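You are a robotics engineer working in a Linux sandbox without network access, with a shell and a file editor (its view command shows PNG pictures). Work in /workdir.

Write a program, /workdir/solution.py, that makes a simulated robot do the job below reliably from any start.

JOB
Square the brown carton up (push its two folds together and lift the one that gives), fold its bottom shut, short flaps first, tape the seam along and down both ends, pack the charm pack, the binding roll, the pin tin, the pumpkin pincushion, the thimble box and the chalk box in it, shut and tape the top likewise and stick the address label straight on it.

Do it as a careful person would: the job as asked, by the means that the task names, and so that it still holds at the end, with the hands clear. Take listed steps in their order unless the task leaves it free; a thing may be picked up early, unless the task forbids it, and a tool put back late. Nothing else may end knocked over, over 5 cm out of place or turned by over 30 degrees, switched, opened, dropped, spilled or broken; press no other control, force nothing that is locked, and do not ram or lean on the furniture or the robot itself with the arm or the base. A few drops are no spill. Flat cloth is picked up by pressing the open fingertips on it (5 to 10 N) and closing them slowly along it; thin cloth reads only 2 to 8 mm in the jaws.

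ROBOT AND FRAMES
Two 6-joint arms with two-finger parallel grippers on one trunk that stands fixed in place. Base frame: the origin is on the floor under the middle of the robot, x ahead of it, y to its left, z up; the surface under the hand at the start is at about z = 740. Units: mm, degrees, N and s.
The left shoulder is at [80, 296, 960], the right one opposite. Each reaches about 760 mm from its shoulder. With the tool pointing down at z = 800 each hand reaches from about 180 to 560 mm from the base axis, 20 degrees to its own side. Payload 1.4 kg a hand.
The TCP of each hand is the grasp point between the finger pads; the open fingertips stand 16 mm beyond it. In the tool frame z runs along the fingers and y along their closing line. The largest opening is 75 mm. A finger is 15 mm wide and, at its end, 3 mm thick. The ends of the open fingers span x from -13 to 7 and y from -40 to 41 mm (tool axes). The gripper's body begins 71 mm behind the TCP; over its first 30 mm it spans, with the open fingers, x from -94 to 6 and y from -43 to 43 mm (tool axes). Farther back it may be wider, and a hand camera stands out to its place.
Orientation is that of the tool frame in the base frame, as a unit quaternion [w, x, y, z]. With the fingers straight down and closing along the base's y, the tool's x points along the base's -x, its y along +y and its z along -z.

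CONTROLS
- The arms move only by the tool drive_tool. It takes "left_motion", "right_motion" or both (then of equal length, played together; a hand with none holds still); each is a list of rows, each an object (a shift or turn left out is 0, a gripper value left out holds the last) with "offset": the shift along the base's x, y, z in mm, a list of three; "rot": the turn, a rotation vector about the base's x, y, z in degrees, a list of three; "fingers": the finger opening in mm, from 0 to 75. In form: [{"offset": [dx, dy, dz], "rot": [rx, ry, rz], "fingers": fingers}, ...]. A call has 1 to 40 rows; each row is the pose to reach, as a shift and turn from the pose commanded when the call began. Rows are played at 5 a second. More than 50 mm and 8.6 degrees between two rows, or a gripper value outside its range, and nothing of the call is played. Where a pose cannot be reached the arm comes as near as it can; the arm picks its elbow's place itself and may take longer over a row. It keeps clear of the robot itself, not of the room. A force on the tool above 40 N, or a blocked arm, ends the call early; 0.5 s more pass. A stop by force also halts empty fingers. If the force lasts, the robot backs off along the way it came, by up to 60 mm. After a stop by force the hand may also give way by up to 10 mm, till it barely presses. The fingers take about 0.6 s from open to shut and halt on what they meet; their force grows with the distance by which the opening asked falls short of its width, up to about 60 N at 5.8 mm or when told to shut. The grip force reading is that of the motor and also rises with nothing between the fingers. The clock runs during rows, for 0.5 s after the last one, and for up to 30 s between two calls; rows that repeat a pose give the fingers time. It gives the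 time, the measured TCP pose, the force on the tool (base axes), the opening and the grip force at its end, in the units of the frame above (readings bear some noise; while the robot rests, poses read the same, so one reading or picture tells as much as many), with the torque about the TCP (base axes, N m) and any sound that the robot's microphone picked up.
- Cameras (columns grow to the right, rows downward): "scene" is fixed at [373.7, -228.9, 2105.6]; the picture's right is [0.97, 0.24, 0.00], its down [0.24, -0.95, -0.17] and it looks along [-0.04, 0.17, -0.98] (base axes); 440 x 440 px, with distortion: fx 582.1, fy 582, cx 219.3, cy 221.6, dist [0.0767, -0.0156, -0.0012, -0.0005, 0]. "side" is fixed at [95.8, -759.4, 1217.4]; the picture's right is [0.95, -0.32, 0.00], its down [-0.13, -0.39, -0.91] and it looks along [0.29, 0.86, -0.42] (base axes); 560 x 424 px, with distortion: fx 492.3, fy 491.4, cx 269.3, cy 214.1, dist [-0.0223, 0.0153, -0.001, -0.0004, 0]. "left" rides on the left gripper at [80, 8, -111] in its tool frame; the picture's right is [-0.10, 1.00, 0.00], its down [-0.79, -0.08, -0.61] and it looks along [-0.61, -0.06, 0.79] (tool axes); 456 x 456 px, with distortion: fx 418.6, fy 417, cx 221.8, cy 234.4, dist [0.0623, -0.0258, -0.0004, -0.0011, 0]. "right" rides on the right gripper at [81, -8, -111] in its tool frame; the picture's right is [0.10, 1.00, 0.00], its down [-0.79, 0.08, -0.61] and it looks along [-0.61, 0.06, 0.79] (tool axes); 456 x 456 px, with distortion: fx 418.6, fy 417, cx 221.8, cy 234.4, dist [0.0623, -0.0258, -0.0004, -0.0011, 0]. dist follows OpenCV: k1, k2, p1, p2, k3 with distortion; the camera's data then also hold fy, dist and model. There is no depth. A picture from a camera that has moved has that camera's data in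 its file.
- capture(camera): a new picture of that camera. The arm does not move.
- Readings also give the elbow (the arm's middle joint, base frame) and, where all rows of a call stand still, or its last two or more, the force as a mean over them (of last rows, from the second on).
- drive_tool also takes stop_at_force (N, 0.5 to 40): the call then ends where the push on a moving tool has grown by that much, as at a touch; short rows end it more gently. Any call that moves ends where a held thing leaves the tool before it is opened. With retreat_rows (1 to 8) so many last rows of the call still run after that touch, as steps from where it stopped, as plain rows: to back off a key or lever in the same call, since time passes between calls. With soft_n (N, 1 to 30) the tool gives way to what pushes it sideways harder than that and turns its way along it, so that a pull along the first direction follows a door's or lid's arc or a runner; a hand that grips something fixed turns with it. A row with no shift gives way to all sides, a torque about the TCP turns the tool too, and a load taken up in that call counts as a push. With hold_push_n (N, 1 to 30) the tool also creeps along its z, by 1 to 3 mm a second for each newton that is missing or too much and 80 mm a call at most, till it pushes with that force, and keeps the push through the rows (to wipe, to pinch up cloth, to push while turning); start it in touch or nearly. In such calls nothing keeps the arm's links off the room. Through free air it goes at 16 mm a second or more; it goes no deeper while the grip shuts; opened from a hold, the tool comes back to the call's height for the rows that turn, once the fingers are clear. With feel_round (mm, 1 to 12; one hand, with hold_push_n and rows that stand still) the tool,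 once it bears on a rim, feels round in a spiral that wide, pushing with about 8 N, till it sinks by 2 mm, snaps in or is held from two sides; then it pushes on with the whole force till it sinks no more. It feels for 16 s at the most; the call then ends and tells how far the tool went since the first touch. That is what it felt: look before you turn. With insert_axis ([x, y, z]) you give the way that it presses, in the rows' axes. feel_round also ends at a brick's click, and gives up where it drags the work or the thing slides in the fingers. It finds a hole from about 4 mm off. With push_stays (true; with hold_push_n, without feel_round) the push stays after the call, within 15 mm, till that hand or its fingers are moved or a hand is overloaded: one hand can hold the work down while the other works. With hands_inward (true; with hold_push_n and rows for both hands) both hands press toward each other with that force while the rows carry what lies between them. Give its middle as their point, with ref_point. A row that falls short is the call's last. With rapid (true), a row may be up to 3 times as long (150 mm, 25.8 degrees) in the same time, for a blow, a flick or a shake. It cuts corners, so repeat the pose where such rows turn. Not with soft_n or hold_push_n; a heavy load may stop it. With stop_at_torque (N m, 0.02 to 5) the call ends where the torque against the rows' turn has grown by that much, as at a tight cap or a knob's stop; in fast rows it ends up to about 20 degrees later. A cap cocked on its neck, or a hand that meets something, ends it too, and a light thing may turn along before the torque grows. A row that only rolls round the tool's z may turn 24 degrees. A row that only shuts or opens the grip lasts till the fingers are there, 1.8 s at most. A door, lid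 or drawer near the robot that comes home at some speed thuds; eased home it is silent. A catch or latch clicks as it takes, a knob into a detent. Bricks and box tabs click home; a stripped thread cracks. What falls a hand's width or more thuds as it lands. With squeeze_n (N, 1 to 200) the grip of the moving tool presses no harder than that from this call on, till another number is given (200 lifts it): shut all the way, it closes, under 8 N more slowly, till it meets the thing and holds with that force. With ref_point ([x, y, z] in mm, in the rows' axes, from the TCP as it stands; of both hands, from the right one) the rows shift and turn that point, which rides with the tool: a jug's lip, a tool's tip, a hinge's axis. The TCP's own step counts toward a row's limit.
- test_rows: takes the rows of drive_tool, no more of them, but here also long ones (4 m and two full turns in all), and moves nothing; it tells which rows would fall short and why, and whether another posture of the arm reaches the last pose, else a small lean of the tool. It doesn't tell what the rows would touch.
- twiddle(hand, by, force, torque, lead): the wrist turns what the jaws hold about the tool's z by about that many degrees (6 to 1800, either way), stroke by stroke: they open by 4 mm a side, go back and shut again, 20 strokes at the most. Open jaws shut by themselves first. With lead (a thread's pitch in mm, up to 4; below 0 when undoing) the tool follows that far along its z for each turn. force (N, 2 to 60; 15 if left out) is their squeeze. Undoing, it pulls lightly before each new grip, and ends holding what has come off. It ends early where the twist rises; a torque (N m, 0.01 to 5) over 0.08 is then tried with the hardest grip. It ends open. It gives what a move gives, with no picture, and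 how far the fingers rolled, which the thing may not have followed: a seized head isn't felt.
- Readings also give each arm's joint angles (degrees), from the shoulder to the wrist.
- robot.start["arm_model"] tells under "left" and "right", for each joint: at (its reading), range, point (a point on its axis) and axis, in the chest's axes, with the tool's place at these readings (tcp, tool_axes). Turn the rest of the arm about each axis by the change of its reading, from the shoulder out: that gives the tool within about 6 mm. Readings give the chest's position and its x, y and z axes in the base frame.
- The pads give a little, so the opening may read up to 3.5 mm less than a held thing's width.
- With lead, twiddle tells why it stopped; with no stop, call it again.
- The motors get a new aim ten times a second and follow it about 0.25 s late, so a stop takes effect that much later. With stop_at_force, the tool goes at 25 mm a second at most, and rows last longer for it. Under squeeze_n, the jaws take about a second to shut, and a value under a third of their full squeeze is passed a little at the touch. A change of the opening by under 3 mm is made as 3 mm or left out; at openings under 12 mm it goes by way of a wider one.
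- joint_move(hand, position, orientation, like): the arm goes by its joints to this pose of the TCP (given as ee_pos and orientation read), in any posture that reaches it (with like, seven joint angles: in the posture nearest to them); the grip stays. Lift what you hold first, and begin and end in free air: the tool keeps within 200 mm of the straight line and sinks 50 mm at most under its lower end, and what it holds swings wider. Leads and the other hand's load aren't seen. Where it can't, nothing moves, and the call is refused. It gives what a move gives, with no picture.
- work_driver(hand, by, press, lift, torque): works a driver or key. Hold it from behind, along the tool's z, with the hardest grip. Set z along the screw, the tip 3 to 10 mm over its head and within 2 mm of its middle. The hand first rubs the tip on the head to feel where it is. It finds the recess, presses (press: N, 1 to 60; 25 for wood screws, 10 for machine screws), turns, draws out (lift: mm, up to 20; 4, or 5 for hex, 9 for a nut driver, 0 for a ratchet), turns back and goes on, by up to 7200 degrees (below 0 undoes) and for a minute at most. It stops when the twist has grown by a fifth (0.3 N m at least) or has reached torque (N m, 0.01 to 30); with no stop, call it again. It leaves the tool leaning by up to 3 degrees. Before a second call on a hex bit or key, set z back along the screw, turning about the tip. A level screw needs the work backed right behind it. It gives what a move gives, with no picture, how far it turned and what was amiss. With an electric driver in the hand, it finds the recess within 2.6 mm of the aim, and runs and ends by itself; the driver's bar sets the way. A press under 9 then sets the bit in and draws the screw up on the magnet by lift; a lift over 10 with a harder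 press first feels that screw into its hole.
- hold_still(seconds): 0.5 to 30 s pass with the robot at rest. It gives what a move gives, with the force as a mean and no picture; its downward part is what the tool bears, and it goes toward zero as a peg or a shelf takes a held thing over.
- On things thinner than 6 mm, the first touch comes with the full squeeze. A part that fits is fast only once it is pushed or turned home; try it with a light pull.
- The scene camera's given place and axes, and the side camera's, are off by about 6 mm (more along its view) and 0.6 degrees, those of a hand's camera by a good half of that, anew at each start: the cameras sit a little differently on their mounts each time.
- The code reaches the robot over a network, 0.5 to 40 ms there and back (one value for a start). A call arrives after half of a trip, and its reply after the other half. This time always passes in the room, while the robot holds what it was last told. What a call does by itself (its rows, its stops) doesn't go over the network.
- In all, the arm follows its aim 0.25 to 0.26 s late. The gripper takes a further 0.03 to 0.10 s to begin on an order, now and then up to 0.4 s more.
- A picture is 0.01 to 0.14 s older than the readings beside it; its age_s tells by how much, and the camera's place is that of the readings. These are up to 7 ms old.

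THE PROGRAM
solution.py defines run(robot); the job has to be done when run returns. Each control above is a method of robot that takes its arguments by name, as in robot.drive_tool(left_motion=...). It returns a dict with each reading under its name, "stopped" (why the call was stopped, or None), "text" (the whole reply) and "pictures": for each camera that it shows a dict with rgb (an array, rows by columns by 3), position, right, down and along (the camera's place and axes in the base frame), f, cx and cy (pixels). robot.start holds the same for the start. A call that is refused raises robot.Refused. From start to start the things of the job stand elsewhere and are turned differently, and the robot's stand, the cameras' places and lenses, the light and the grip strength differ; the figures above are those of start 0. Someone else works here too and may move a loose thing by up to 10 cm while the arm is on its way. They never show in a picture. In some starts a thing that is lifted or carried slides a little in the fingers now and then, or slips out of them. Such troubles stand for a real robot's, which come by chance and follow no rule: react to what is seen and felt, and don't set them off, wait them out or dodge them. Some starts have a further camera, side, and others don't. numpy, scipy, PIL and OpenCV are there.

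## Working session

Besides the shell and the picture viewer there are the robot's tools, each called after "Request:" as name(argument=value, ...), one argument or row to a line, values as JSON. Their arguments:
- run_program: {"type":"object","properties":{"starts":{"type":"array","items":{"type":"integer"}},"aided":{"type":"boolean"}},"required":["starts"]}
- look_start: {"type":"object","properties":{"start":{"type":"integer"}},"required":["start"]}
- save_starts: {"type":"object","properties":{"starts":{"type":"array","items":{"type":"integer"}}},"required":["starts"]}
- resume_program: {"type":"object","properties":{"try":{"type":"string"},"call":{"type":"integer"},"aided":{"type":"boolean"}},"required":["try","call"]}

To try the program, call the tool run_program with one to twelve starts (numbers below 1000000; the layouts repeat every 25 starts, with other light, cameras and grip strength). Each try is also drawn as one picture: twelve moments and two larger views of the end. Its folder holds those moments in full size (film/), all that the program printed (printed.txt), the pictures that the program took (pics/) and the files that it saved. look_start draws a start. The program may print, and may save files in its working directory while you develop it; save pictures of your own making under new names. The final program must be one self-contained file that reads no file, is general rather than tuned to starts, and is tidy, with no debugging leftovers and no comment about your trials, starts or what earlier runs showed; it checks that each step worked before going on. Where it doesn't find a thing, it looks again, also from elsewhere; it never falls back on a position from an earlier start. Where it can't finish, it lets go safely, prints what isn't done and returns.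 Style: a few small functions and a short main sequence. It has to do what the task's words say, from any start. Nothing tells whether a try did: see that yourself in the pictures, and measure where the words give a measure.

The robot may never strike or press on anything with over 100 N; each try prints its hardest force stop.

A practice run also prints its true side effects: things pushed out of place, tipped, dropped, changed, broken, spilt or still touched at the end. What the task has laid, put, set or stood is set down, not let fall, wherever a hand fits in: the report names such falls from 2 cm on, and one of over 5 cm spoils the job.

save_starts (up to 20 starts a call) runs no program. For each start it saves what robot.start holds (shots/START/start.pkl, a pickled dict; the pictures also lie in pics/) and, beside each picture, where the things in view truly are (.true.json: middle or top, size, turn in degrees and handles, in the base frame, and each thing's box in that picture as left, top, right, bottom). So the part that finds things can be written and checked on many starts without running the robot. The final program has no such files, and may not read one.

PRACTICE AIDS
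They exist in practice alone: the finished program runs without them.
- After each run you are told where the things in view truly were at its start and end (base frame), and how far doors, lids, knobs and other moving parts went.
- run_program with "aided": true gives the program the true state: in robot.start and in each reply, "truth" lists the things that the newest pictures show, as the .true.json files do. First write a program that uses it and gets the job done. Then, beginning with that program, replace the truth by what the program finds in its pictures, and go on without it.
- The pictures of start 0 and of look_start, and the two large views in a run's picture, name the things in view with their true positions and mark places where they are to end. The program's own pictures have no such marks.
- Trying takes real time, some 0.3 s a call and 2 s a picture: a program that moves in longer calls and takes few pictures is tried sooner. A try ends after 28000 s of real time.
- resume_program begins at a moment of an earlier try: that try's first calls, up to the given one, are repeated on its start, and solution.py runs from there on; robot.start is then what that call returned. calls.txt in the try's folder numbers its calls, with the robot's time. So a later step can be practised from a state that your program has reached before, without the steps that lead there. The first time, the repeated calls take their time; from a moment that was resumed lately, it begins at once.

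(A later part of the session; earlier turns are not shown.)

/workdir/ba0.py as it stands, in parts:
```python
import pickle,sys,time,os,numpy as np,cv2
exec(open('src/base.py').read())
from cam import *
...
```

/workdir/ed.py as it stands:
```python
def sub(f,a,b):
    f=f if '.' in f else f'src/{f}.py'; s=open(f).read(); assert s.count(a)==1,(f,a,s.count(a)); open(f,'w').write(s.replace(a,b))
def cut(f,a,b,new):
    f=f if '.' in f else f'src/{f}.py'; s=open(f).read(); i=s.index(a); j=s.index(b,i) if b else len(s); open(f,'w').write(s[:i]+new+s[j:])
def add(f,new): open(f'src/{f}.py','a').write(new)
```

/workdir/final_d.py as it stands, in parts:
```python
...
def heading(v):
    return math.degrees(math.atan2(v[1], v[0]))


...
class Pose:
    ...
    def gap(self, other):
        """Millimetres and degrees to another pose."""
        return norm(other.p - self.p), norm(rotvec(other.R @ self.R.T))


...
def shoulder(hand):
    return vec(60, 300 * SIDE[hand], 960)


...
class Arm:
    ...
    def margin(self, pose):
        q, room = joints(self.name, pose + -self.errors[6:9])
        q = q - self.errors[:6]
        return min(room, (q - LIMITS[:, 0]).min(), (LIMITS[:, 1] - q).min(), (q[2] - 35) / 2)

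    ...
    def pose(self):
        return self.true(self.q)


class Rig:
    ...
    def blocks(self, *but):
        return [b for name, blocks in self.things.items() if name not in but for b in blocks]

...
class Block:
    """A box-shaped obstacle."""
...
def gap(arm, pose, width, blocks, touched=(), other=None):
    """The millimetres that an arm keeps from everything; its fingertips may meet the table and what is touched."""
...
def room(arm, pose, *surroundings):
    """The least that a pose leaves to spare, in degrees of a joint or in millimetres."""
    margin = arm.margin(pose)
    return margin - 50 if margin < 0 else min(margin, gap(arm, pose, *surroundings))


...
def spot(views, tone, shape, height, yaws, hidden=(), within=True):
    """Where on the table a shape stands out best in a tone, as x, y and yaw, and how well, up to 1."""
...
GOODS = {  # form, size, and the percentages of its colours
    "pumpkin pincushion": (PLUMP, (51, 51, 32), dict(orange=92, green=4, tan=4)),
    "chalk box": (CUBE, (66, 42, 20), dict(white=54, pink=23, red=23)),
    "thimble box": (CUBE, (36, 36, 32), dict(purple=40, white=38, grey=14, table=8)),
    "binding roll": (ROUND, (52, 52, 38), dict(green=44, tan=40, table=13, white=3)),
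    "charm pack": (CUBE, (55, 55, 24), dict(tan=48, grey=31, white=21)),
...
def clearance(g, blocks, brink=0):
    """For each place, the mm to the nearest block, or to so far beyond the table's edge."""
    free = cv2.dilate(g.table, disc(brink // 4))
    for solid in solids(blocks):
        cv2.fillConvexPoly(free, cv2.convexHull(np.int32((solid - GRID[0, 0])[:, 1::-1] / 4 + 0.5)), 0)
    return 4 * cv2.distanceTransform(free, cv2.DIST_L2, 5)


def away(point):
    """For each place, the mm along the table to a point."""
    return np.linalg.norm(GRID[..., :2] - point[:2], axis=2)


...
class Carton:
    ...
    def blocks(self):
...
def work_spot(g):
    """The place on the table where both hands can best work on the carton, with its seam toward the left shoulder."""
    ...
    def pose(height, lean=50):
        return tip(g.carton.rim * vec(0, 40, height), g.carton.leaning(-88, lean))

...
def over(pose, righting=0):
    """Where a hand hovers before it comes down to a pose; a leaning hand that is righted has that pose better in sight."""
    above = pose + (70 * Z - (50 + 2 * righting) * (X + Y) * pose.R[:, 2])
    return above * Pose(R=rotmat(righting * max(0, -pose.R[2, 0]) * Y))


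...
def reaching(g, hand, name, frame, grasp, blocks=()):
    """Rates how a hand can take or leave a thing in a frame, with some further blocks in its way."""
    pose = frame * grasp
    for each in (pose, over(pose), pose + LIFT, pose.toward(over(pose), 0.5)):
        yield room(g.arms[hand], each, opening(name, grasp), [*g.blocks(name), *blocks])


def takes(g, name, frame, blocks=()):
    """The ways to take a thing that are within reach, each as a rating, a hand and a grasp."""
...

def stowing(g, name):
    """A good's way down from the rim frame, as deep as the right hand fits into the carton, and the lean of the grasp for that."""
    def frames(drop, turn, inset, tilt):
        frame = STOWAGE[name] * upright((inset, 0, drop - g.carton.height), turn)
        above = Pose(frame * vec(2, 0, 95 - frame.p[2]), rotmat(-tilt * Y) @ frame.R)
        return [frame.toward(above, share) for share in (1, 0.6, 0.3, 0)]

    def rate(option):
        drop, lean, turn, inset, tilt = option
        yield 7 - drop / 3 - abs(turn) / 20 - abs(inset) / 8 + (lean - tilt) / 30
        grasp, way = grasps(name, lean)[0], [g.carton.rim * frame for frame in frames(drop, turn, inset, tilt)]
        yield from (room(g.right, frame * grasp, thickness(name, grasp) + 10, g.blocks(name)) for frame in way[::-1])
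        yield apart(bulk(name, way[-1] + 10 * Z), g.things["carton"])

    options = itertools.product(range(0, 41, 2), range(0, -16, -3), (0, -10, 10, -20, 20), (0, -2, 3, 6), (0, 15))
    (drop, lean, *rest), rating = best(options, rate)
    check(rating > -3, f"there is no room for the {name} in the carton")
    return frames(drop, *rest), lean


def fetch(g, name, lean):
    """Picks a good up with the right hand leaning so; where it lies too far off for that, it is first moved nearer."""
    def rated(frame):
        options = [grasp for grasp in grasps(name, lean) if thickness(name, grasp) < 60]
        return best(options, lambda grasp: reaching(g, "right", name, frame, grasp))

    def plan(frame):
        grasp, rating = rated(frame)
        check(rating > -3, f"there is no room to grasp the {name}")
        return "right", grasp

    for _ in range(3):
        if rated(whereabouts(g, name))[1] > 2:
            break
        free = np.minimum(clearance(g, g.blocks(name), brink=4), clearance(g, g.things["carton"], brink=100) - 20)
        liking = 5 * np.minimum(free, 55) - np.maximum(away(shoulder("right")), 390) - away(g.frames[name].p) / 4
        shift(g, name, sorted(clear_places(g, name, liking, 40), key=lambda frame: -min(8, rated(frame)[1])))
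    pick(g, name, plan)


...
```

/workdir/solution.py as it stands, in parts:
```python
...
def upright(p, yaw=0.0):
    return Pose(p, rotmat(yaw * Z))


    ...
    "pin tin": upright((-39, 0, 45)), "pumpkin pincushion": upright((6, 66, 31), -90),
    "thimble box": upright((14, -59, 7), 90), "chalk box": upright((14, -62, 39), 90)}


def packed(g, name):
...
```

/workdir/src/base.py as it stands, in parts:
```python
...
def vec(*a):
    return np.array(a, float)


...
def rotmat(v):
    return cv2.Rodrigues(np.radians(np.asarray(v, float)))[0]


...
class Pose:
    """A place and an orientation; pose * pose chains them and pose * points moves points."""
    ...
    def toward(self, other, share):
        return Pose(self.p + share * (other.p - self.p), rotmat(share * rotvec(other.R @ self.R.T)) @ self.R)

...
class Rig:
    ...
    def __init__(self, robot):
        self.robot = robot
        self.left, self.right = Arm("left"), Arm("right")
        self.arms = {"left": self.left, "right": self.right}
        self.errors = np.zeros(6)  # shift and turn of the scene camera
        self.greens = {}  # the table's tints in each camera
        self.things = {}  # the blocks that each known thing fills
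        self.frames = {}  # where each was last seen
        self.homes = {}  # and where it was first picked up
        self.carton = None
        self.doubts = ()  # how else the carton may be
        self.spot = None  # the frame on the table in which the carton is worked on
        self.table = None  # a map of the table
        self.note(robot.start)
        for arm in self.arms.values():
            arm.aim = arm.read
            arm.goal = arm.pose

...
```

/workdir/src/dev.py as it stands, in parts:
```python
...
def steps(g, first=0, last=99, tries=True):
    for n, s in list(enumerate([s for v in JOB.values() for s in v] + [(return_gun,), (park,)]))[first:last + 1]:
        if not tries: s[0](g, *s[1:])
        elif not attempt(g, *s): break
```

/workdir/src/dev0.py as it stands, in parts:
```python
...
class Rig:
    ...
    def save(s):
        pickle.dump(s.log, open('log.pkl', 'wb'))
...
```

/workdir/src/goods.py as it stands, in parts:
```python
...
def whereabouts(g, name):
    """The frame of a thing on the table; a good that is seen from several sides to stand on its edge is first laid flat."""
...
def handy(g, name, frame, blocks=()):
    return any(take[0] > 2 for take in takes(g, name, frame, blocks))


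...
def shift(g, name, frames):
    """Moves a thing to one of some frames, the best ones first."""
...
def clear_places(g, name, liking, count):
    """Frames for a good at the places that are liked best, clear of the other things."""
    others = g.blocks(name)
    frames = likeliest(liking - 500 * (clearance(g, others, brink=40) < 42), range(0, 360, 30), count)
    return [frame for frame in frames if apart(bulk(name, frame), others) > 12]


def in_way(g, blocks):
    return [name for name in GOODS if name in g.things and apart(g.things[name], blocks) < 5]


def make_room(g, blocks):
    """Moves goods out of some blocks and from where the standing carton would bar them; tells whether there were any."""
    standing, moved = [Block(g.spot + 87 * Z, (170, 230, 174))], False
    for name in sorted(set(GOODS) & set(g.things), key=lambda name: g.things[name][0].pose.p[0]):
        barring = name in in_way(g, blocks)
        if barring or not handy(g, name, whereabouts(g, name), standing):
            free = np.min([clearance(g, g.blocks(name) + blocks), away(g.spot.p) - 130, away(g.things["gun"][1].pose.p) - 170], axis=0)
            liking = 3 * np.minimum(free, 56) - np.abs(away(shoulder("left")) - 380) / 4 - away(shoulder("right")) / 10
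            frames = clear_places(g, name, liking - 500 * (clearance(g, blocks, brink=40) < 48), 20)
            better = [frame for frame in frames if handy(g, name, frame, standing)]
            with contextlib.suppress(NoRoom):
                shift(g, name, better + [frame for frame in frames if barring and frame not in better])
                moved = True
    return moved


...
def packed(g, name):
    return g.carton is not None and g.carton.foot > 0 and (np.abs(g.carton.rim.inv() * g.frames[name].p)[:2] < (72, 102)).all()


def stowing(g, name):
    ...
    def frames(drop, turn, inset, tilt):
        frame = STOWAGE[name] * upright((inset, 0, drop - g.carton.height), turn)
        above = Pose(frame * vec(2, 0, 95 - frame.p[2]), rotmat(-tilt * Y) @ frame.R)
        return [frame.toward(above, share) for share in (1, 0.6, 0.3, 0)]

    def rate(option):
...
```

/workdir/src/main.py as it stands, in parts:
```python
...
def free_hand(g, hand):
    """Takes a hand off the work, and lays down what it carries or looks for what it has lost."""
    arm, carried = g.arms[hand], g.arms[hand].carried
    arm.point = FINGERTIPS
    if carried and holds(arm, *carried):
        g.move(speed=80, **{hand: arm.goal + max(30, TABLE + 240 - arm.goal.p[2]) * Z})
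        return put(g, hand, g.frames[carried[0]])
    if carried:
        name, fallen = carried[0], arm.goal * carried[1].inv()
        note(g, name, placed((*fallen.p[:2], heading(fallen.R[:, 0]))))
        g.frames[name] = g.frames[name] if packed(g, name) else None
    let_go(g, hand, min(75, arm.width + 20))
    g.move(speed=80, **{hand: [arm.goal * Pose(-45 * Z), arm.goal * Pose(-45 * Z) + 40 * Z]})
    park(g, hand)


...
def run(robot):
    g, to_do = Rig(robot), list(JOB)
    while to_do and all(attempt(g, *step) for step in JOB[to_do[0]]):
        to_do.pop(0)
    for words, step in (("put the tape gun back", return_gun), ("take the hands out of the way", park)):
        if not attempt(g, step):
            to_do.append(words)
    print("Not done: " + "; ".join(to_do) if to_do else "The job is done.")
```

View /workdir/v/a.png

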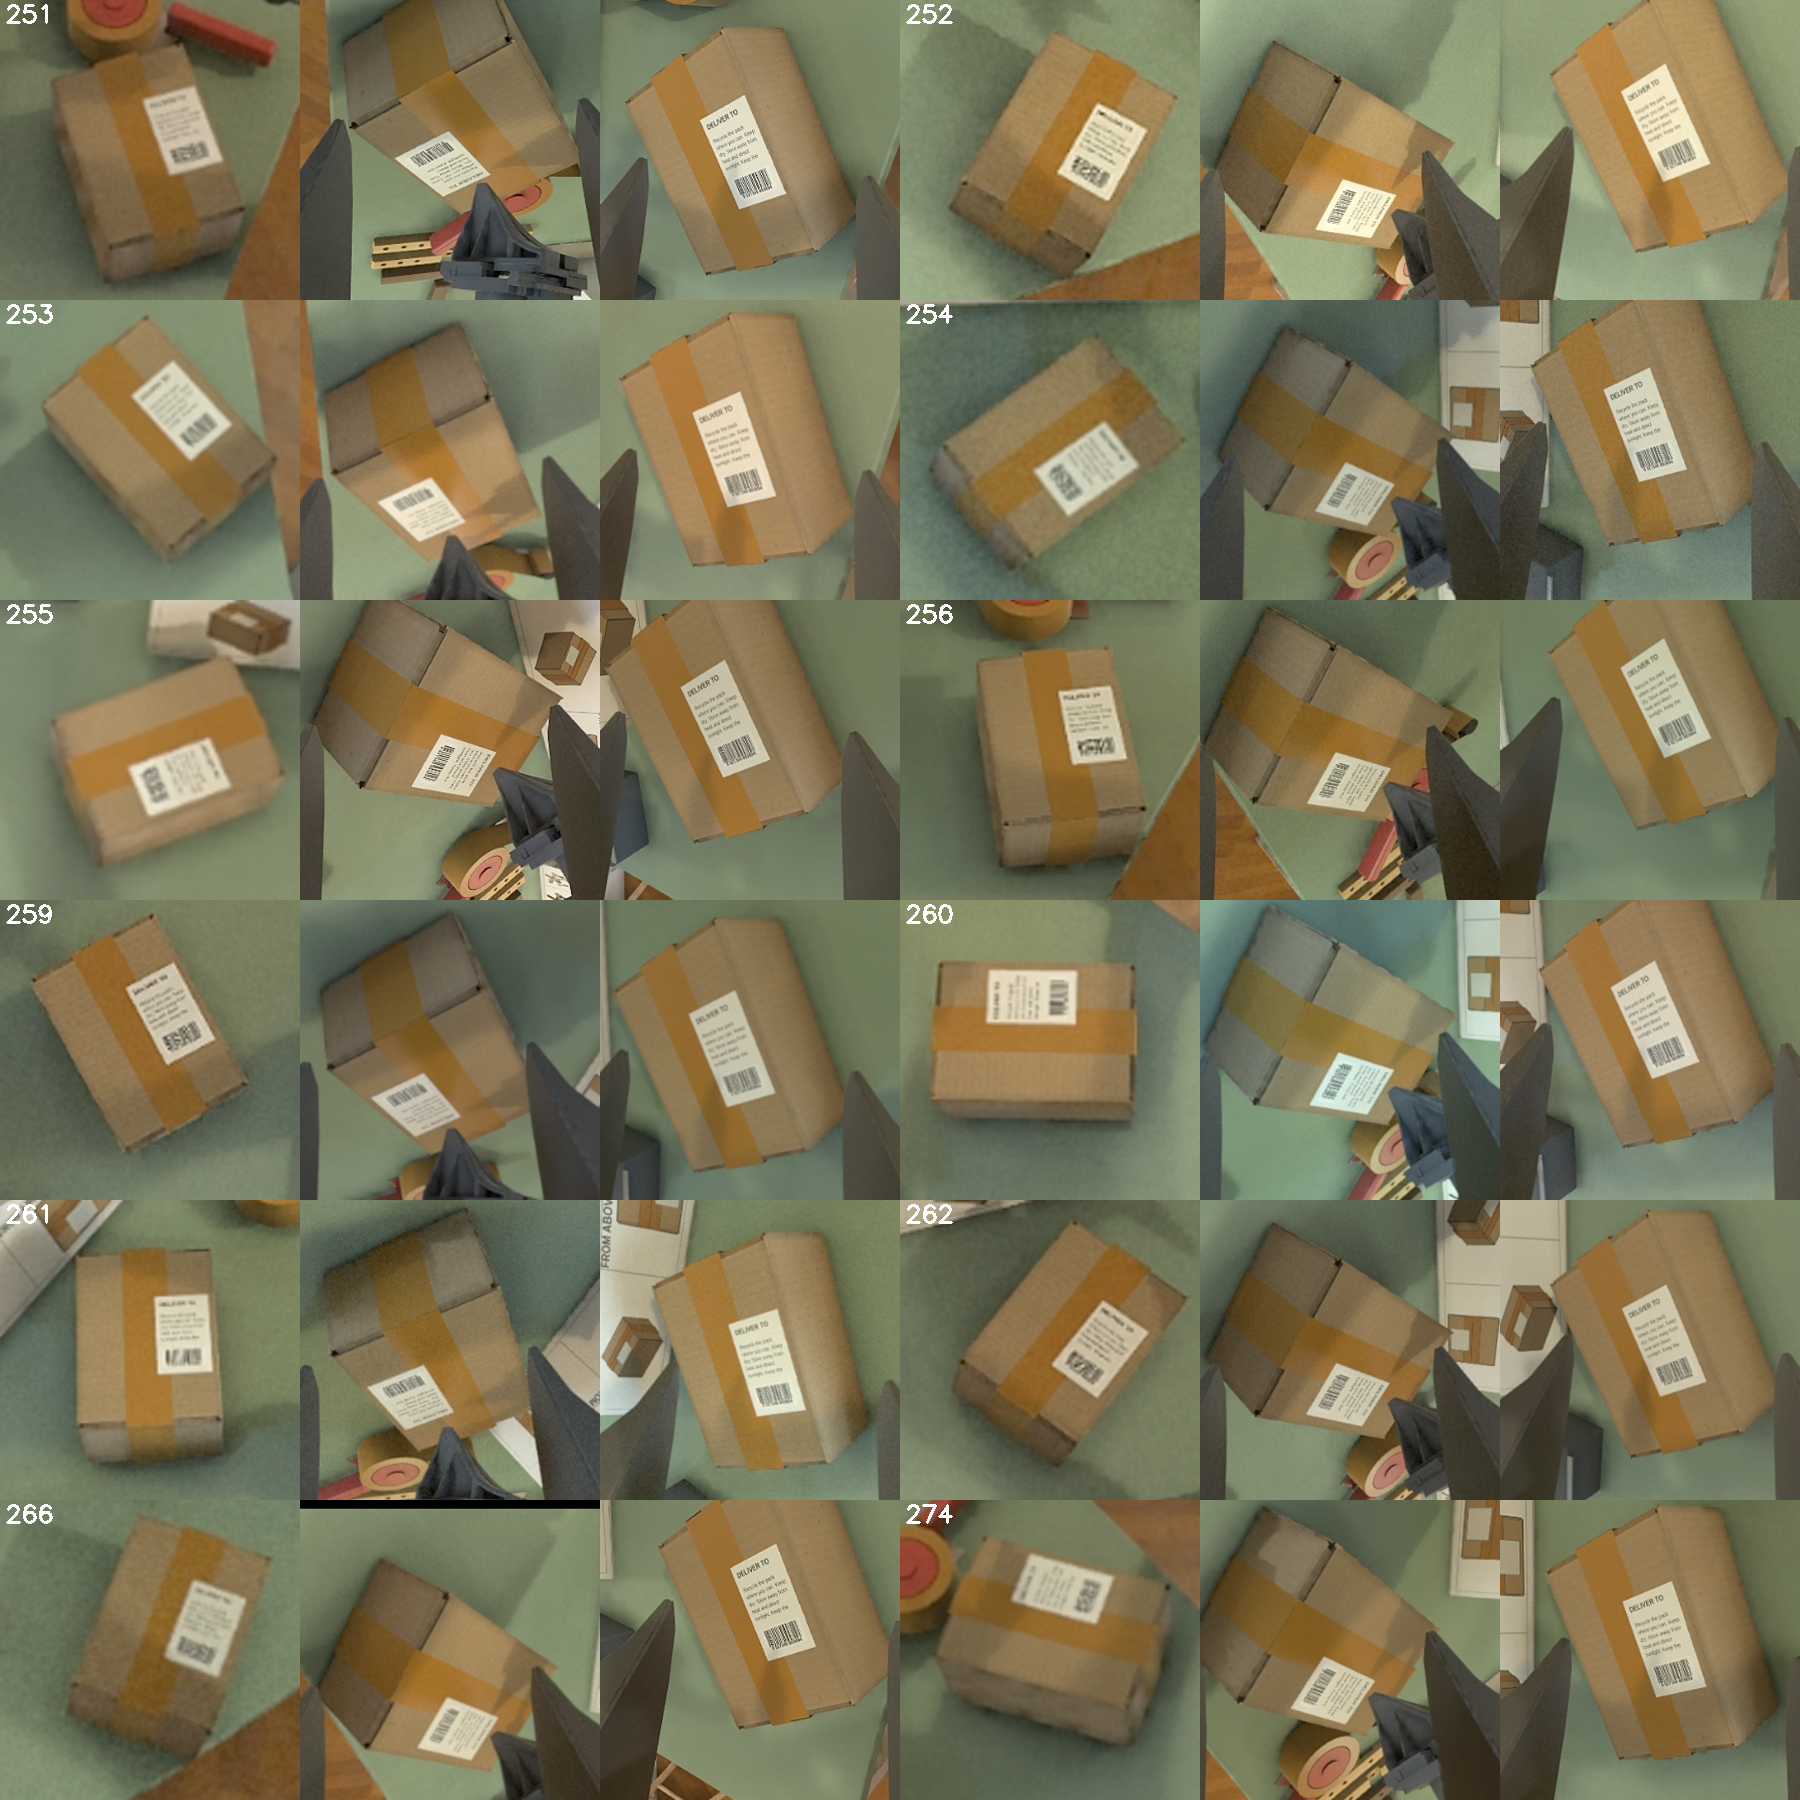

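```bash
cd /workdir && cat > sheet.py <<'E'
# sheet.py RUN_START first last [out] : contact sheet of the pictures with these numbers
import sys,glob,os
from PIL import Image, ImageDraw
d='runs/'+sys.argv[1].replace('_','_start')+'/pics/'; a,b=int(sys.argv[2]),int(sys.argv[3]); s,c=300,6
n=sorted((os.path.basename(f)[:-4] for f in glob.glob(d+'*.png')),key=lambda f:int(f.split('_')[0])); n=[f for f in n if a<=int(f.split('_')[0])<=b][:24]
im=Image.new('RGB',(s*c,s*((len(n)+c-1)//c)))
for k,f in enumerate(n):
    p=Image.open(d+f+'.png').resize((s,s)).point(lambda v:255*(v/255)**.7); ImageDraw.Draw(p).text((3,3),f,fill=(255,255,0)); im.paste(p,(s*(k%c),s*(k//c)))
im.save(sys.argv[4] if len(sys.argv)>4 else 'v/a.png')
E
sed -n 484,512p runs/118_start253/calls.txt | awk '{printf "%s %s %s;", $1,$2,substr($4,1,1)}'; echo; sed -n 800,824p runs/118_start253/calls.txt | awk '{printf "%s %s %s;", $1,$2,substr($4,1,1)}'; echo
for r in 253 266; do ls runs/118_start$r/pics | grep png | sort -n | sed 's/.png//; s/_\(.\).*/\1/' | tr '\n' ' '; echo; done
python3 sheet.py 118_253 515 560
```

```text
484 1077.8 d;485 1081.8 d;486 1088.5 d;487 1088.5 c;488 1089.6 h;489 1089.6 c;490 1091.0 d;491 1092.8 d;492 1094.1 d;493 1097.7 d;494 1100.0 d;495 1105.9 d;496 1110.7 d;497 1111.7 h;498 1111.8 c;499 1111.8 c;500 1117.2 d;501 1120.8 d;502 1122.0 d;503 1123.1 d;504 1124.8 d;505 1127.0 d;506 1129.8 d;507 1130.5 j;508 1135.3 d;509 1136.1 j;510 1137.1 h;511 1137.1 c;512 1141.8 d;
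800 1802.9 d;801 1805.7 d;802 1807.3 d;803 1810.9 d;804 1812.2 d;805 1814.6 d;806 1816.2 d;807 1818.2 d;808 1819.6 d;809 1824.1 d;810 1832.9 d;811 1837.4 d;812 1839.6 d;813 1840.7 d;814 1842.5 d;815 1843.6 d;816 1844.8 d;817 1846.3 d;818 1848.5 d;819 1852.4 d;820 1853.2 j;821 1857.5 d;822 1858.5 h;823 1858.5 c;824 1863.2 d;
000l 000r 000s 000s 002s 005l 008r 011l 013r 017l 019r 023l 025r 029l 031r 035l 037r 041l 043r 047l 049r 054l 070r 074r 090l 093r 094s 098s 100l 115l 118r 119s 125s 127l 129r 138l 141r 142s 146s 148l 164l 168r 169s 175s 177l 179r 192r 193s 208l 211r 212s 216s 218r 234l 237r 238s 242s 244r 246s 248r 268l 273r 274s 296l 301r 302s 325l 330r 331s 353l 358r 359s 375l 379r 380s 383s 385r 393l 394s 455l 458r 459s 471l 474r 475s 486l 489r 490s 493s 495r 504l 505s 514s 516l 529s 531r 540l 541s 553l 556r 557s 560s 562r 570l 571s 579s 581r 590l 591s 601s 603l 616s 618r 628r 629s 632s 634r 643l 644s 654s 656l 669s 671r 680l 681s 710l 714r 715s 738l 742r 743s 764l 767r 768s 782l 785r 786s 790s 792r 800l 801s 867l 870r 871s 875s 877r 885l 886s 944l 947r 948s 951l 954r 955s 958l 959s 968r 969s 1005l 1008r 1009s 1012r 1013s 1016r 1017s 1021s 1023r 1036r 1037s 
000l 000r 000s 000s 002s 005l 007r 011l 013r 017l 019r 023l 025r 029l 031r 035l 037r 041l 043r 046l 049r 054l 067r 080l 083r 084s 089s 091r 107s 109r 124l 128r 129s 132s 134l 149l 152r 153s 159s 161l 163r 177r 178s 193l 196r 197s 201s 203r 224l 228r 229s 252l 256r 257s 278l 283r 284s 307l 311r 312s 328l 332r 333s 337s 339r 347l 348s 399l 405r 406s 418l 422r 423s 427s 429r 431s 433r 441l 442s 503l 508r 509s 521l 525r 526s 529l 532r 533s 544l 548r 549s 552s 554l 567s 569r 578l 579s 588s 590l 603s 605r 614l 615s 624s 626l 639s 641r 650l 651s 660s 662l 675s 677r 686l 687s 695s 697r 705l 706s 709l 710s 720s 722l 735s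 737r 746l 747s 776l 779r 780s 803l 807r 808s 830l 833r 834s 848l 851r 852s 856s 858r 866l 867s 927l 930r 931s 934l 938r 939s 942r 943s 953r 954s 990l 993r 994s 998r 999s 1002r 1003s 1006s 1008r 1021r 1022s 
```

View /workdir/v/a.png

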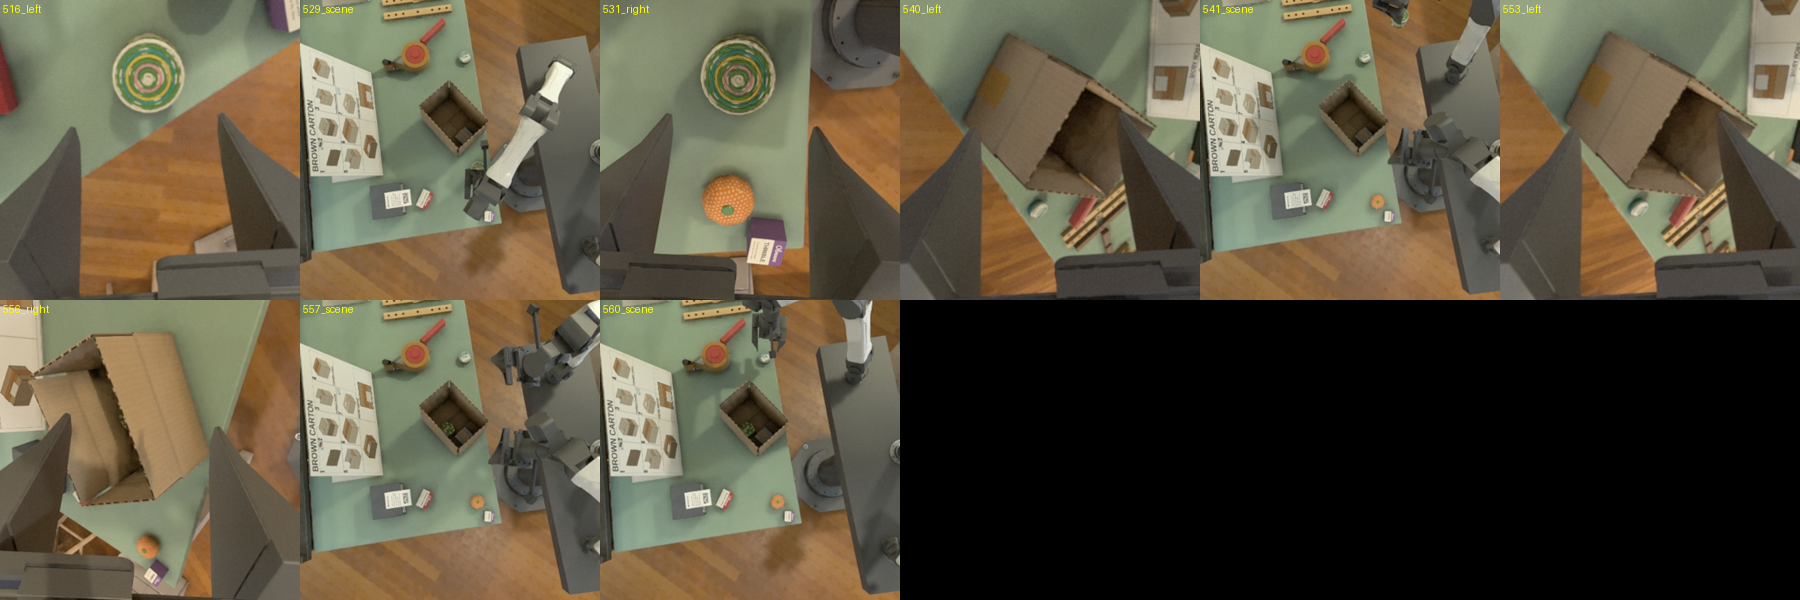

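```bash
cd /workdir && python3 sheet.py 118_266 339 550; grep -h 'left the tool' runs/*/printed.txt | grep -o 'row [0-9]*' | sort | uniq -c | tr '\n' ' '; echo; cat runs/1*/log.txt | grep '^stow' | awk '{print $2,$(NF-5),$(NF-4),$(NF-3),$(NF-2),$(NF-1)}' | sort | uniq -c | sort -k2 | tr -s ' ' | tr '\n' ';'; echo; sed -n 318,385p runs/118_start266/calls.txt | awk '{printf "%s %.0f %s;", $1,$2,substr($4,1,1)}'
```

```text
      1 row 11       2 row 5       1 row 6       6 row 7       5 row 8 
 44 bindi 10 -9 0 0 15; 3 chalk 0 -3 0 3 0; 9 chalk 0 -3 0 3 15; 3 chalk 0 -3 0 6 0; 2 chalk 0 -6 0 3 0; 7 chalk 0 -6 0 6 0; 11 chalk 0 -9 0 3 0; 5 chalk 0 0 0 3 15; 7 chalk 0 0 0 6 0; 55 charm 18 0 0 -2 0; 45 pin 0 0 0 3 0; 2 pin 0 0 0 3 15; 2 pumpk 6 -6 0 0 15; 33 pumpk 6 -6 0 3 0; 2 pumpk 6 -9 0 -2 0; 6 pumpk 6 -9 0 0 0; 28 thimb 10 -9 0 -2 0; 4 thimb 8 -9 0 -2 0; 1 thimb 8 -9 0 -2 15; 1 thimb 8 -9 0 0 0; 5 thimb 8 -9 10 0 0;
318 696 d;319 698 d;320 699 d;321 700 d;322 702 d;323 703 d;324 704 d;325 706 d;326 707 d;327 708 d;328 710 d;329 715 d;330 716 d;331 720 d;332 726 d;333 729 d;334 731 d;335 732 d;336 734 d;337 739 d;338 748 d;339 752 d;340 754 d;341 759 d;342 760 d;343 762 d;344 763 d;345 765 d;346 767 d;347 768 d;348 770 d;349 772 d;350 776 d;351 778 d;352 786 d;353 791 d;354 793 d;355 794 d;356 796 d;357 797 d;358 802 d;359 803 h;360 803 c;361 808 d;362 816 d;363 818 d;364 819 h;365 819 c;366 819 c;367 823 d;368 828 d;369 829 d;370 832 d;371 834 d;372 835 d;373 836 d;374 838 d;375 843 d;376 849 d;377 850 h;378 850 c;379 854 d;380 860 d;381 861 h;382 861 c;383 861 c;384 863 d;385 872 d;
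```

View /workdir/v/a.png

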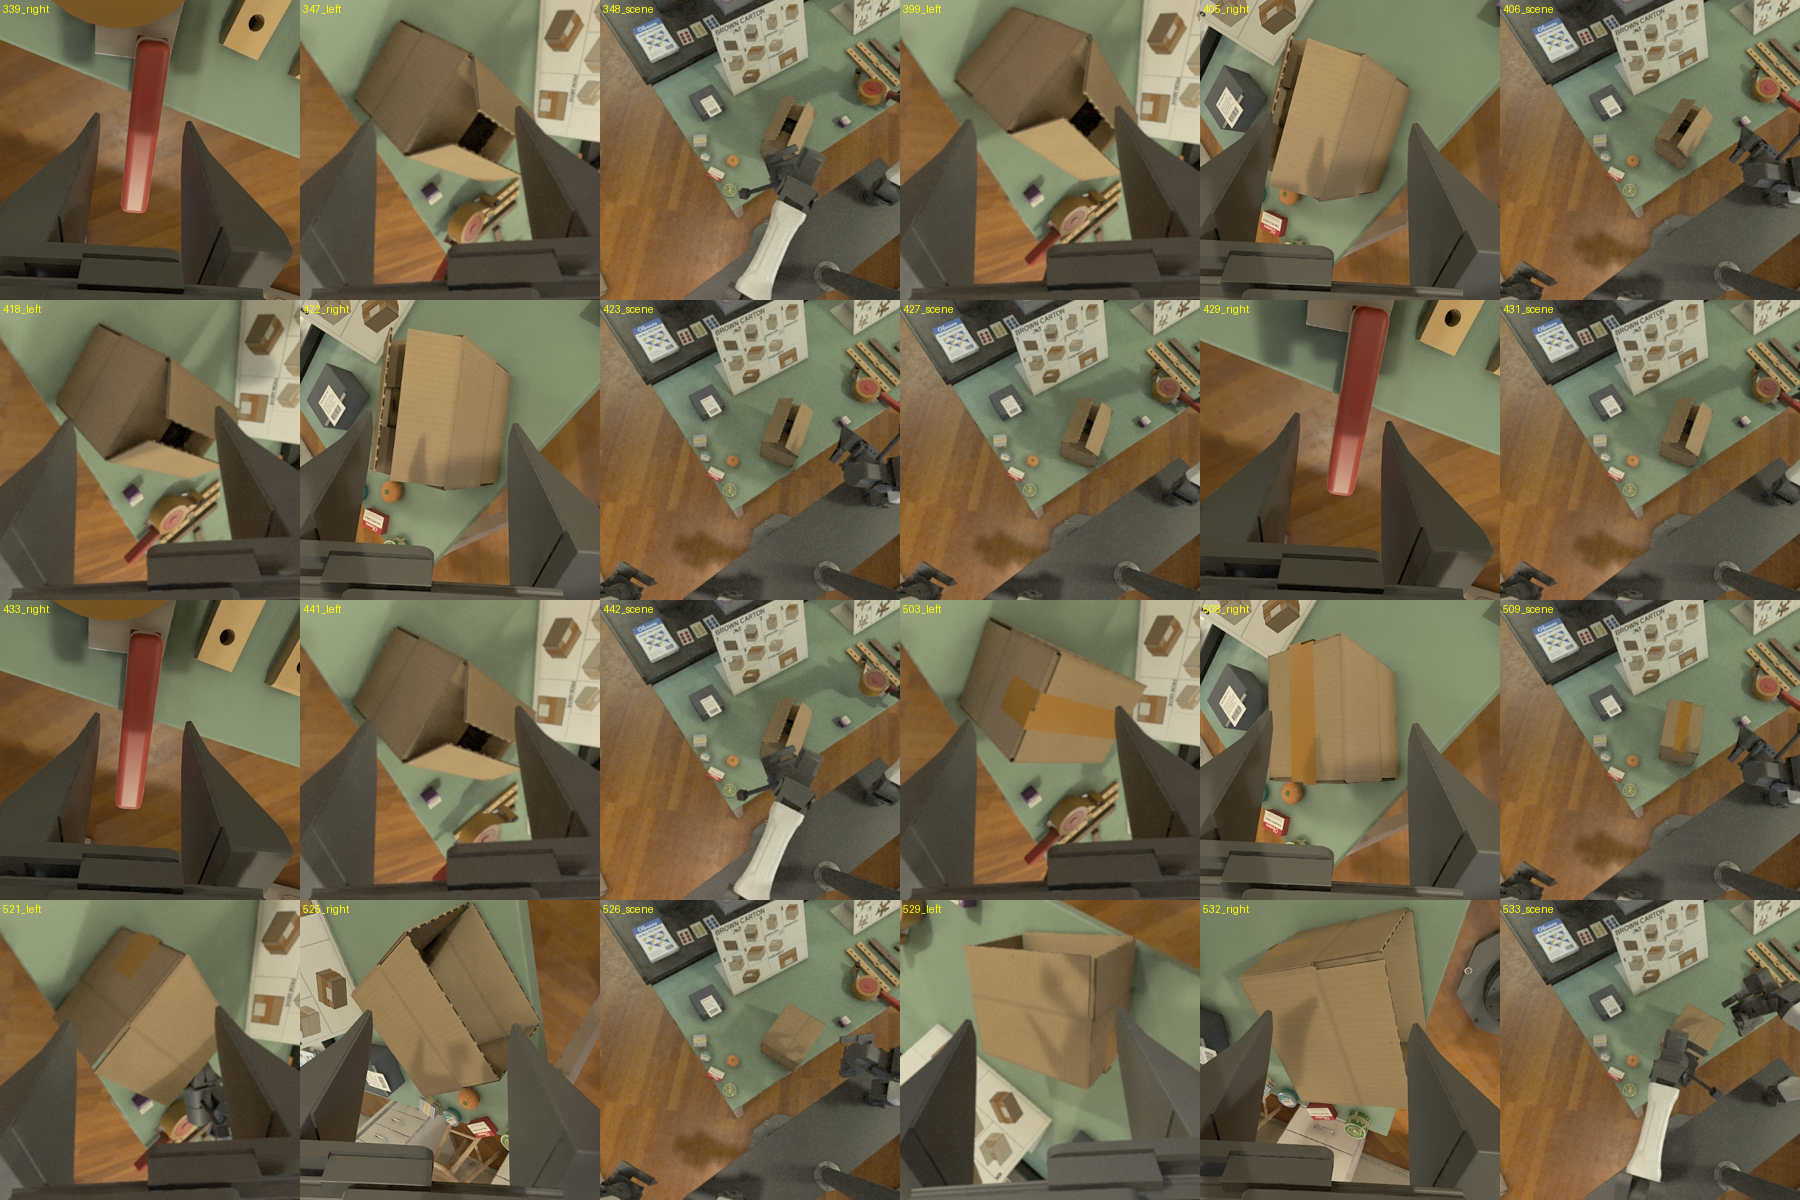

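```bash
cd /workdir && python3 - <<'E'
from ed import *
sub('src/goods.py','''        above = Pose(frame * vec(2, 0, 95 - frame.p[2]), rotmat(-tilt * Y) @ frame.R)
        return [frame.toward(above, share) for share in (1, 0.6, 0.3, 0)]
''','''        above = Pose(frame * vec(0, 0, 95 - frame.p[2]), rotmat(-tilt * Y) @ frame.R)
        return [frame.toward(above, share) + off_flap * frame.R[:, 0] for share, off_flap in ((1, 22), (0.6, 16), (0.3, 1), (0, 0))]
''')
sub('src/base.py','''        self.table = None  # a map of the table
''','''        self.table = None  # a map of the table
        self.flaws = []  # what was not done as asked, without barring the rest of the job
''')
sub('src/main.py','''        g.frames[name] = g.frames[name] if packed(g, name) else None
''','''        if packed(g, name):
            g.flaws.append(f"set the {name} down, as it fell into the carton")
        else:
            g.frames[name] = None
''')
sub('src/main.py','''    print("Not done: " + "; ".join(to_do) if to_do else "The job is done.")''','''    print("Not done: " + "; ".join(g.flaws + to_do) if g.flaws or to_do else "The job is done.")''')
E
./mk && timeout 570 python3 -u dry.py 'steps(g,1,17,tries=False)' 0 1 3 5 7 11 13 17 20 23 v | tr ';' '\n' | grep -E '^ ?stow|FAILED| in |max' | sed 's/^ //; s/ *$//' | sort | uniq -c | tr -s ' ' | tr '\n' ';' | cut -c1-2500
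```

```text
 1 max s/calls/pics/cpu [1112 461 93 103]; 10 stow bindi 10 -9 0 0 15 3; 2 stow chalk 0 -3 0 3 15 6; 7 stow chalk 0 -9 0 3 0 6; 1 stow chalk 0 0 0 3 0 6; 10 stow charm 18 0 0 -2 0 1; 10 stow pin t 0 0 0 3 15 6; 1 stow pumpk 6 -6 0 0 15 4; 8 stow pumpk 6 -6 0 3 0 4; 1 stow pumpk 6 -9 0 0 0 5; 1 stow thimb 10 -6 10 0 0 3; 1 stow thimb 12 -9 10 0 0 2; 8 stow thimb 14 -3 0 0 0 2;
```

```bash
cd /workdir && python3 - <<'E'
from ed import *
sub('src/goods.py','''        above = Pose(frame * vec(0, 0, 95 - frame.p[2]), rotmat(-tilt * Y) @ frame.R)
        return [frame.toward(above, share) + off_flap * frame.R[:, 0] for share, off_flap in ((1, 22), (0.6, 16), (0.3, 1), (0, 0))]
''','''        above, off_flaps = Pose((*frame.p[:2], 95), rotmat(-tilt * Y) @ frame.R), frame.p.clip(-PASSAGE, PASSAGE) - frame.p
        return [frame.toward(above, share) + off * off_flaps for share, off in ((1, 1), (0.6, 0.75), (0.3, 0), (0, 0))]
''')
sub('src/goods.py','''"chalk box": upright((14, -62, 39), 90)}
''','''"chalk box": upright((14, -62, 39), 90)}
PASSAGE = vec(18, 56, np.inf)  # so near the middle a good keeps as it passes the edges of the flaps
''')
E
./mk && timeout 570 python3 -u dry.py 'steps(g,1,17,tries=False)' 2 4 6 8 12 14 19 22 v | tr ';' '\n' | grep -E '^ ?stow|FAILED| in |max' | sed 's/^ //; s/ *$//' | sort | uniq -c | tr -s ' ' | tr '\n' ';' | cut -c1-2500; ./mk final && python3 scan.py; cp solution.py final_e.py
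```

```text
 1 draw out thimb right [6 -5 0] 44 -20 -13 there is no room to move the thimble box in steps>pack>fetch>shift>pick>approach>plan; 1 max s/calls/pics/cpu [1107 458 91 114]; 8 stow bindi 10 -9 0 0 15 3; 7 stow chalk 0 -6 0 6 0 6; 8 stow charm 18 0 0 -2 0 1; 8 stow pin t 0 0 0 3 15 6; 1 stow pumpk 6 -6 0 0 15 4; 7 stow pumpk 6 -6 0 3 0 4; 1 stow thimb 10 -9 10 -2 0 3; 6 stow thimb 14 -3 0 0 0 2; 1 stow thimb 14 -6 0 0 0 2;
unused def run
undefined set()
2215 lines; longest 140 ; >140: 0
[(39, 'stand_up'), (36, 'lay_down'), (29, 'plan_squaring'), (29, 'lay_flat'), (28, 'draw_out'), (28, 'calibrate'), (26, 'fold_short_flap'), (25, 'raise_fold'), (24, 'turn_gun'), (24, 'play')]
```

```bash
cd /workdir; sed -n 1,200p mock.py | grep -n -i -E 'src|solution|random|seed|noisy' | cut -c1-200; timeout 570 python3 -u dry.py 'steps(g,1,17,tries=False)' 2 4 6 8 12 14 19 22 v | grep 'no room' | cut -c1-1500
```

```text
10:        r=dict(t=s.t,stopped=None,text='t: \nheard: rip, snap' if getattr(s,'noisy',0) else 't:',pictures={}); s.calls+=1
33:        r=np.random.default_rng(s); E=np.array(pickle.load(open('v/layouts.pkl','rb'))[r.integers(25)]['edge'])+r.uniform(-12,12,2); names=list(GOODS); P=[d[n] for n in names]
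54:    m.aim={h:a.aim for h,a in g.arms.items()}; m.w={h:float(np.clip(a.width,0,75)) for h,a in g.arms.items()}; g.robot=m; m.noisy=1; g.note(m.reply()); return g
22 squaring [-15 14] 1 0 10; draw out chalk right [-35 -2 0] 44 0 12; shift chalk l [532 108] 4; squaring [-15 14] 1 0 10; drag 10; still [0 0 0] 100; squaring [0 0] 0 0 12; still [0 0 0] 100; rest [-140 -40] 24 10; shift gun r [442 -585] 10; stand r 30 -20 -1 15; aside [-36 -75 -56] 8; flank 7 [2 0 -10] 7; flank 8 [7 -3 7] 8; stand r 40 0 1 14; stow charm 18 0 0 -2 0 1; shift charm r [436 -396] 12; stow bindi 10 -9 0 0 15 3; shift bindi l [436 12] 12; stow pin t 0 0 0 3 15 6; shift pin t l [436 12] 4; stow pumpk 6 -6 0 0 15 4; shift pumpk l [436 12] 12; stow thimb 14 -6 0 0 0 2; draw out thimb right [6 -5 0] 44 -20 -13 there is no room to move the thimble box in steps>pack>fetch>shift>pick>approach>plan
```

```bash
cd /workdir && cat > /tmp/old.py <<'E'
s=open('/workdir/final_d.py').read(); a=s.index('def stowing'); b=s.index('def fetch'); exec(s[a:b],globals())
E
(timeout 400 python3 -u dry.py 'exec(open("/tmp/old.py").read(),globals()); steps(g,1,17,tries=False)' 22 v | cut -c380-1500) & sleep 1; timeout 400 python3 -u dry.py 'log(np.round(F["thimble box"].p), np.round(g.frames["label"].p), [np.round(b.pose.p) for b in g.things["boards"]]); steps(g,1,17,tries=False)' 22 v | cut -c1-100; wait; grep -n "def montage" -A8 off.py mock.py | head -20; for r in 113_start247 109_start222; do cat runs/$r/printed.txt; done
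```

```text
ift bindi l [436 12] 12; shift pin t l [436 12] 4; shift pumpk l [436 12] 12; draw out thimb right [6 -5 0] 44 -20 -13 there is no room to move the thimble box in steps>pack>fetch>shift>pick>approach>plan


22 [670 -79 740] [655 51 740] [array([900, -310, 854])]; squaring [-15 14] 1 0 10; draw out chalk ri
low: 
max s/calls/pics/cpu [982 390  76  49]
off.py:18:def montage(ims,cols,name='v/a.png',gamma=.7,scale=1):
off.py-19-    H=max(i.shape[0] for i in ims); W=max(i.shape[1] for i in ims); o=[]
off.py-20-    for i in ims:
off.py-21-        if i.ndim==2: i=np.dstack([i]*3)
off.py-22-        z=np.zeros((H,W,3),'uint8'); z[:i.shape[0],:i.shape[1]]=255*(np.clip(i[:,:,::-1],0,255)/255)**gamma; o.append(z)
off.py-23-    while len(o)%cols: o.append(o[0]*0)
off.py-24-    im=np.vstack([np.hstack(o[i:i+cols]) for i in range(0,len(o),cols)])
off.py-25-    cv2.imwrite(name,im if scale==1 else cv2.resize(im,None,fx=scale,fy=scale,interpolation=cv2.INTER_AREA))
off.py-26-def pane_pics(views,tone,solids,hidden=(),size=200,n=4):
The job is done.cat: runs/109_start222/printed.txt: No such file or directory
```

View /workdir/v/a.png

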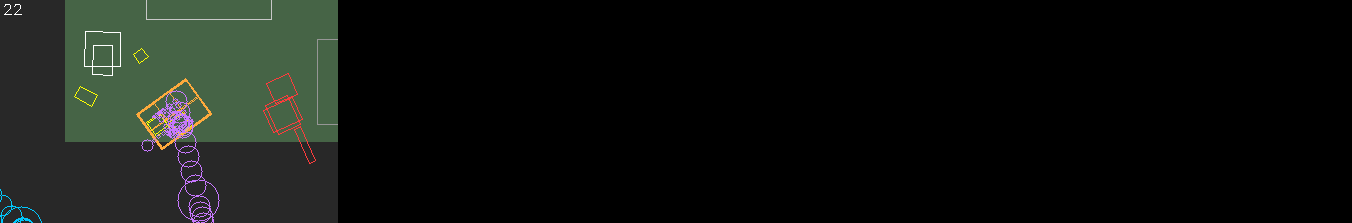

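```bash
cd /workdir && cat > /tmp/dbg.py <<'E'
def top(g,tag,blocks=()):
    n="thimble box"; T=sorted(takes(g,n,g.frames[n],blocks),key=lambda t:-t[0])
    print(tag,len(T),[(round(t[0],1),t[1][0],np.round((g.frames[n]*t[2]).R[:,2],2).tolist(),round(g.arms[t[1]].margin(g.frames[n]*t[2]),1)) for t in T[:4]],flush=True)
    return T
g.spot=work_spot(g); st=[Block(g.spot + 87 * Z, (170, 230, 174))]
print('spot',g.spot.p,heading(g.spot.R[:,0])); top(g,'free'); top(g,'standing',st)
steps(g,1,15,tries=False)
print('rim',g.carton.rim.p,heading(g.carton.rim.R[:,0]),g.spot.p,g.frames["thimble box"].p); T=top(g,'pack')
n="thimble box"; r,hand,grasp=T[0]; print([round(x,1) for x in reaching(g,hand,n,g.frames[n],grasp)])
for k in g.things:
    if k!=n and g.things[k]: print(k,round(min(gap(g.arms[hand],p,58,g.things[k]) for p in (g.frames[n]*grasp,over(g.frames[n]*grasp))),1),end='; ')
E
timeout 400 python3 -u dry.py 'exec(open("/tmp/dbg.py").read(),globals()|dict(g=g))' 22 | cut -c1-600
```

```text
spot [ 472. -192.  740.] 35.94275146744087
free 15 [(np.float64(5.3), 'r', [0.61, 0.46, -0.64], np.float64(13.4)), (4.0, 'r', [0.69, 0.32, -0.64], np.float64(15.1)), (4.0, 'r', [0.5, 0.58, -0.64], np.float64(9.3)), (4.0, 'r', [0.61, 0.26, -0.75], np.float64(6.7))]
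standing 15 [(np.float64(-8.4), 'l', [0.65, -0.57, -0.5], np.float64(0.7)), (np.float64(-25.8), 'l', [0.6, -0.63, -0.49], np.float64(1.5)), (np.float64(-57.5), 'r', [0.58, 0.27, -0.77], np.float64(3.3)), (np.float64(-60.4), 'r', [0.51, 0.39, -0.77], np.float64(0.6))]
rim [ 472. -192.  844.] 35.94275146744087 [ 472. -192.  740.] [670. -79. 740.]
pack 15 [(np.float64(-7.4), 'l', [0.6, -0.63, -0.49], np.float64(1.5)), (np.float64(-8.4), 'l', [0.65, -0.57, -0.5], np.float64(0.7)), (np.float64(-17.3), 'r', [0.5, 0.58, -0.64], np.float64(9.3)), (np.float64(-17.3), 'r', [0.58, 0.27, -0.77], np.float64(3.3))]
[np.float64(-7.4), np.float64(15.6), np.float64(2.1), np.float64(7.3)]
carton -3.8; label -7.4; boards -3.8; clutter -3.8; chalk box -3.8; gun -3.8; charm pack -3.8; binding roll -3.8; pin tin -3.8; pumpkin pincushion -3.8; low: 22: stow charm 18 0 0 -2 0 1 | 
max s/calls/pics/cpu [982 390  76  47]
```

```bash
cd /workdir && python3 - <<'E'
from ed import *
sub('src/goods.py','''def make_room(g, blocks):
    """Moves goods out of some blocks and from where the standing carton would bar them; tells whether there were any."""
    standing, moved = [Block(g.spot + 87 * Z, (170, 230, 174))], False
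    for name in sorted(set(GOODS) & set(g.things), key=lambda name: g.things[name][0].pose.p[0]):
        barring = name in in_way(g, blocks)
        if barring or not handy(g, name, whereabouts(g, name), standing):
            free = np.min([clearance(g, g.blocks(name) + blocks), away(g.spot.p) - 130, away(g.things["gun"][1].pose.p) - 170], axis=0)
            liking = 3 * np.minimum(free, 56) - np.abs(away(shoulder("left")) - 380) / 4 - away(shoulder("right")) / 10
            frames = clear_places(g, name, liking - 500 * (clearance(g, blocks, brink=40) < 48), 20)
            better = [frame for frame in frames if handy(g, name, frame, standing)]
            with contextlib.suppress(NoRoom):
                shift(g, name, better + [frame for frame in frames if barring and frame not in better])
                moved = True
    return moved
''','''def set_aside(g, name, blocks, standing):
    """Moves a good out of some blocks, if it can be to where the standing carton leaves it handy; tells whether there was room."""
    free = np.min([clearance(g, g.blocks(name) + blocks), away(g.spot.p) - 130, away(g.things["gun"][1].pose.p) - 170], axis=0)
    liking = 3 * np.minimum(free, 56) - np.abs(away(shoulder("left")) - 380) / 4 - away(shoulder("right")) / 10
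    barring = name in in_way(g, blocks)
    for count in (20, 60):
        frames = clear_places(g, name, liking - 500 * (clearance(g, blocks, brink=40) < 48), count)
        better = [frame for frame in frames if handy(g, name, frame, standing)]
        with contextlib.suppress(NoRoom):
            shift(g, name, better + [frame for frame in frames if barring and frame not in better])
            return True
    return False


def make_room(g, blocks):
    """Moves goods out of some blocks and from where the standing carton would bar them; tells whether there were any."""
    standing, moved = [Block(g.spot + 87 * Z, (170, 230, 174))], False
    for name in sorted(set(GOODS) & set(g.things), key=lambda name: g.things[name][0].pose.p[0]):
        if name in in_way(g, blocks) or not handy(g, name, whereabouts(g, name), standing):
            moved |= set_aside(g, name, blocks, standing)
    return moved
''')
E
./mk; timeout 400 python3 -u dry.py 'steps(g,1,17,tries=False)' 22 v | cut -c1-900
```

```text
22 squaring [-15 14] 1 0 10; draw out chalk right [-35 -2 0] 44 0 12; shift chalk l [532 108] 4; shift thimb r [412 -492] 5; squaring [-15 14] 1 0 10; drag 10; still [0 0 0] 100; squaring [0 0] 0 0 12; still [0 0 0] 100; rest [-100 -20] 32 10; shift gun r [482 -565] 10; stand r 30 -20 -1 15; aside [-36 -75 -56] 8; flank 7 [2 0 -10] 7; flank 8 [7 -3 7] 8; stand r 40 0 1 14; stow charm 18 0 0 -2 0 1; shift charm r [436 -396] 12; stow bindi 10 -9 0 0 15 3; shift bindi l [436 12] 12; stow pin t 0 0 0 3 15 6; shift pin t l [436 12] 4; stow pumpk 6 -6 0 0 15 4; shift pumpk l [436 12] 12; stow thimb 14 -6 0 0 0 2; stow chalk 0 -9 0 3 0 6; shift chalk l [412 36] 11 
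low: 
max s/calls/pics/cpu [1145  449   88   52]
```

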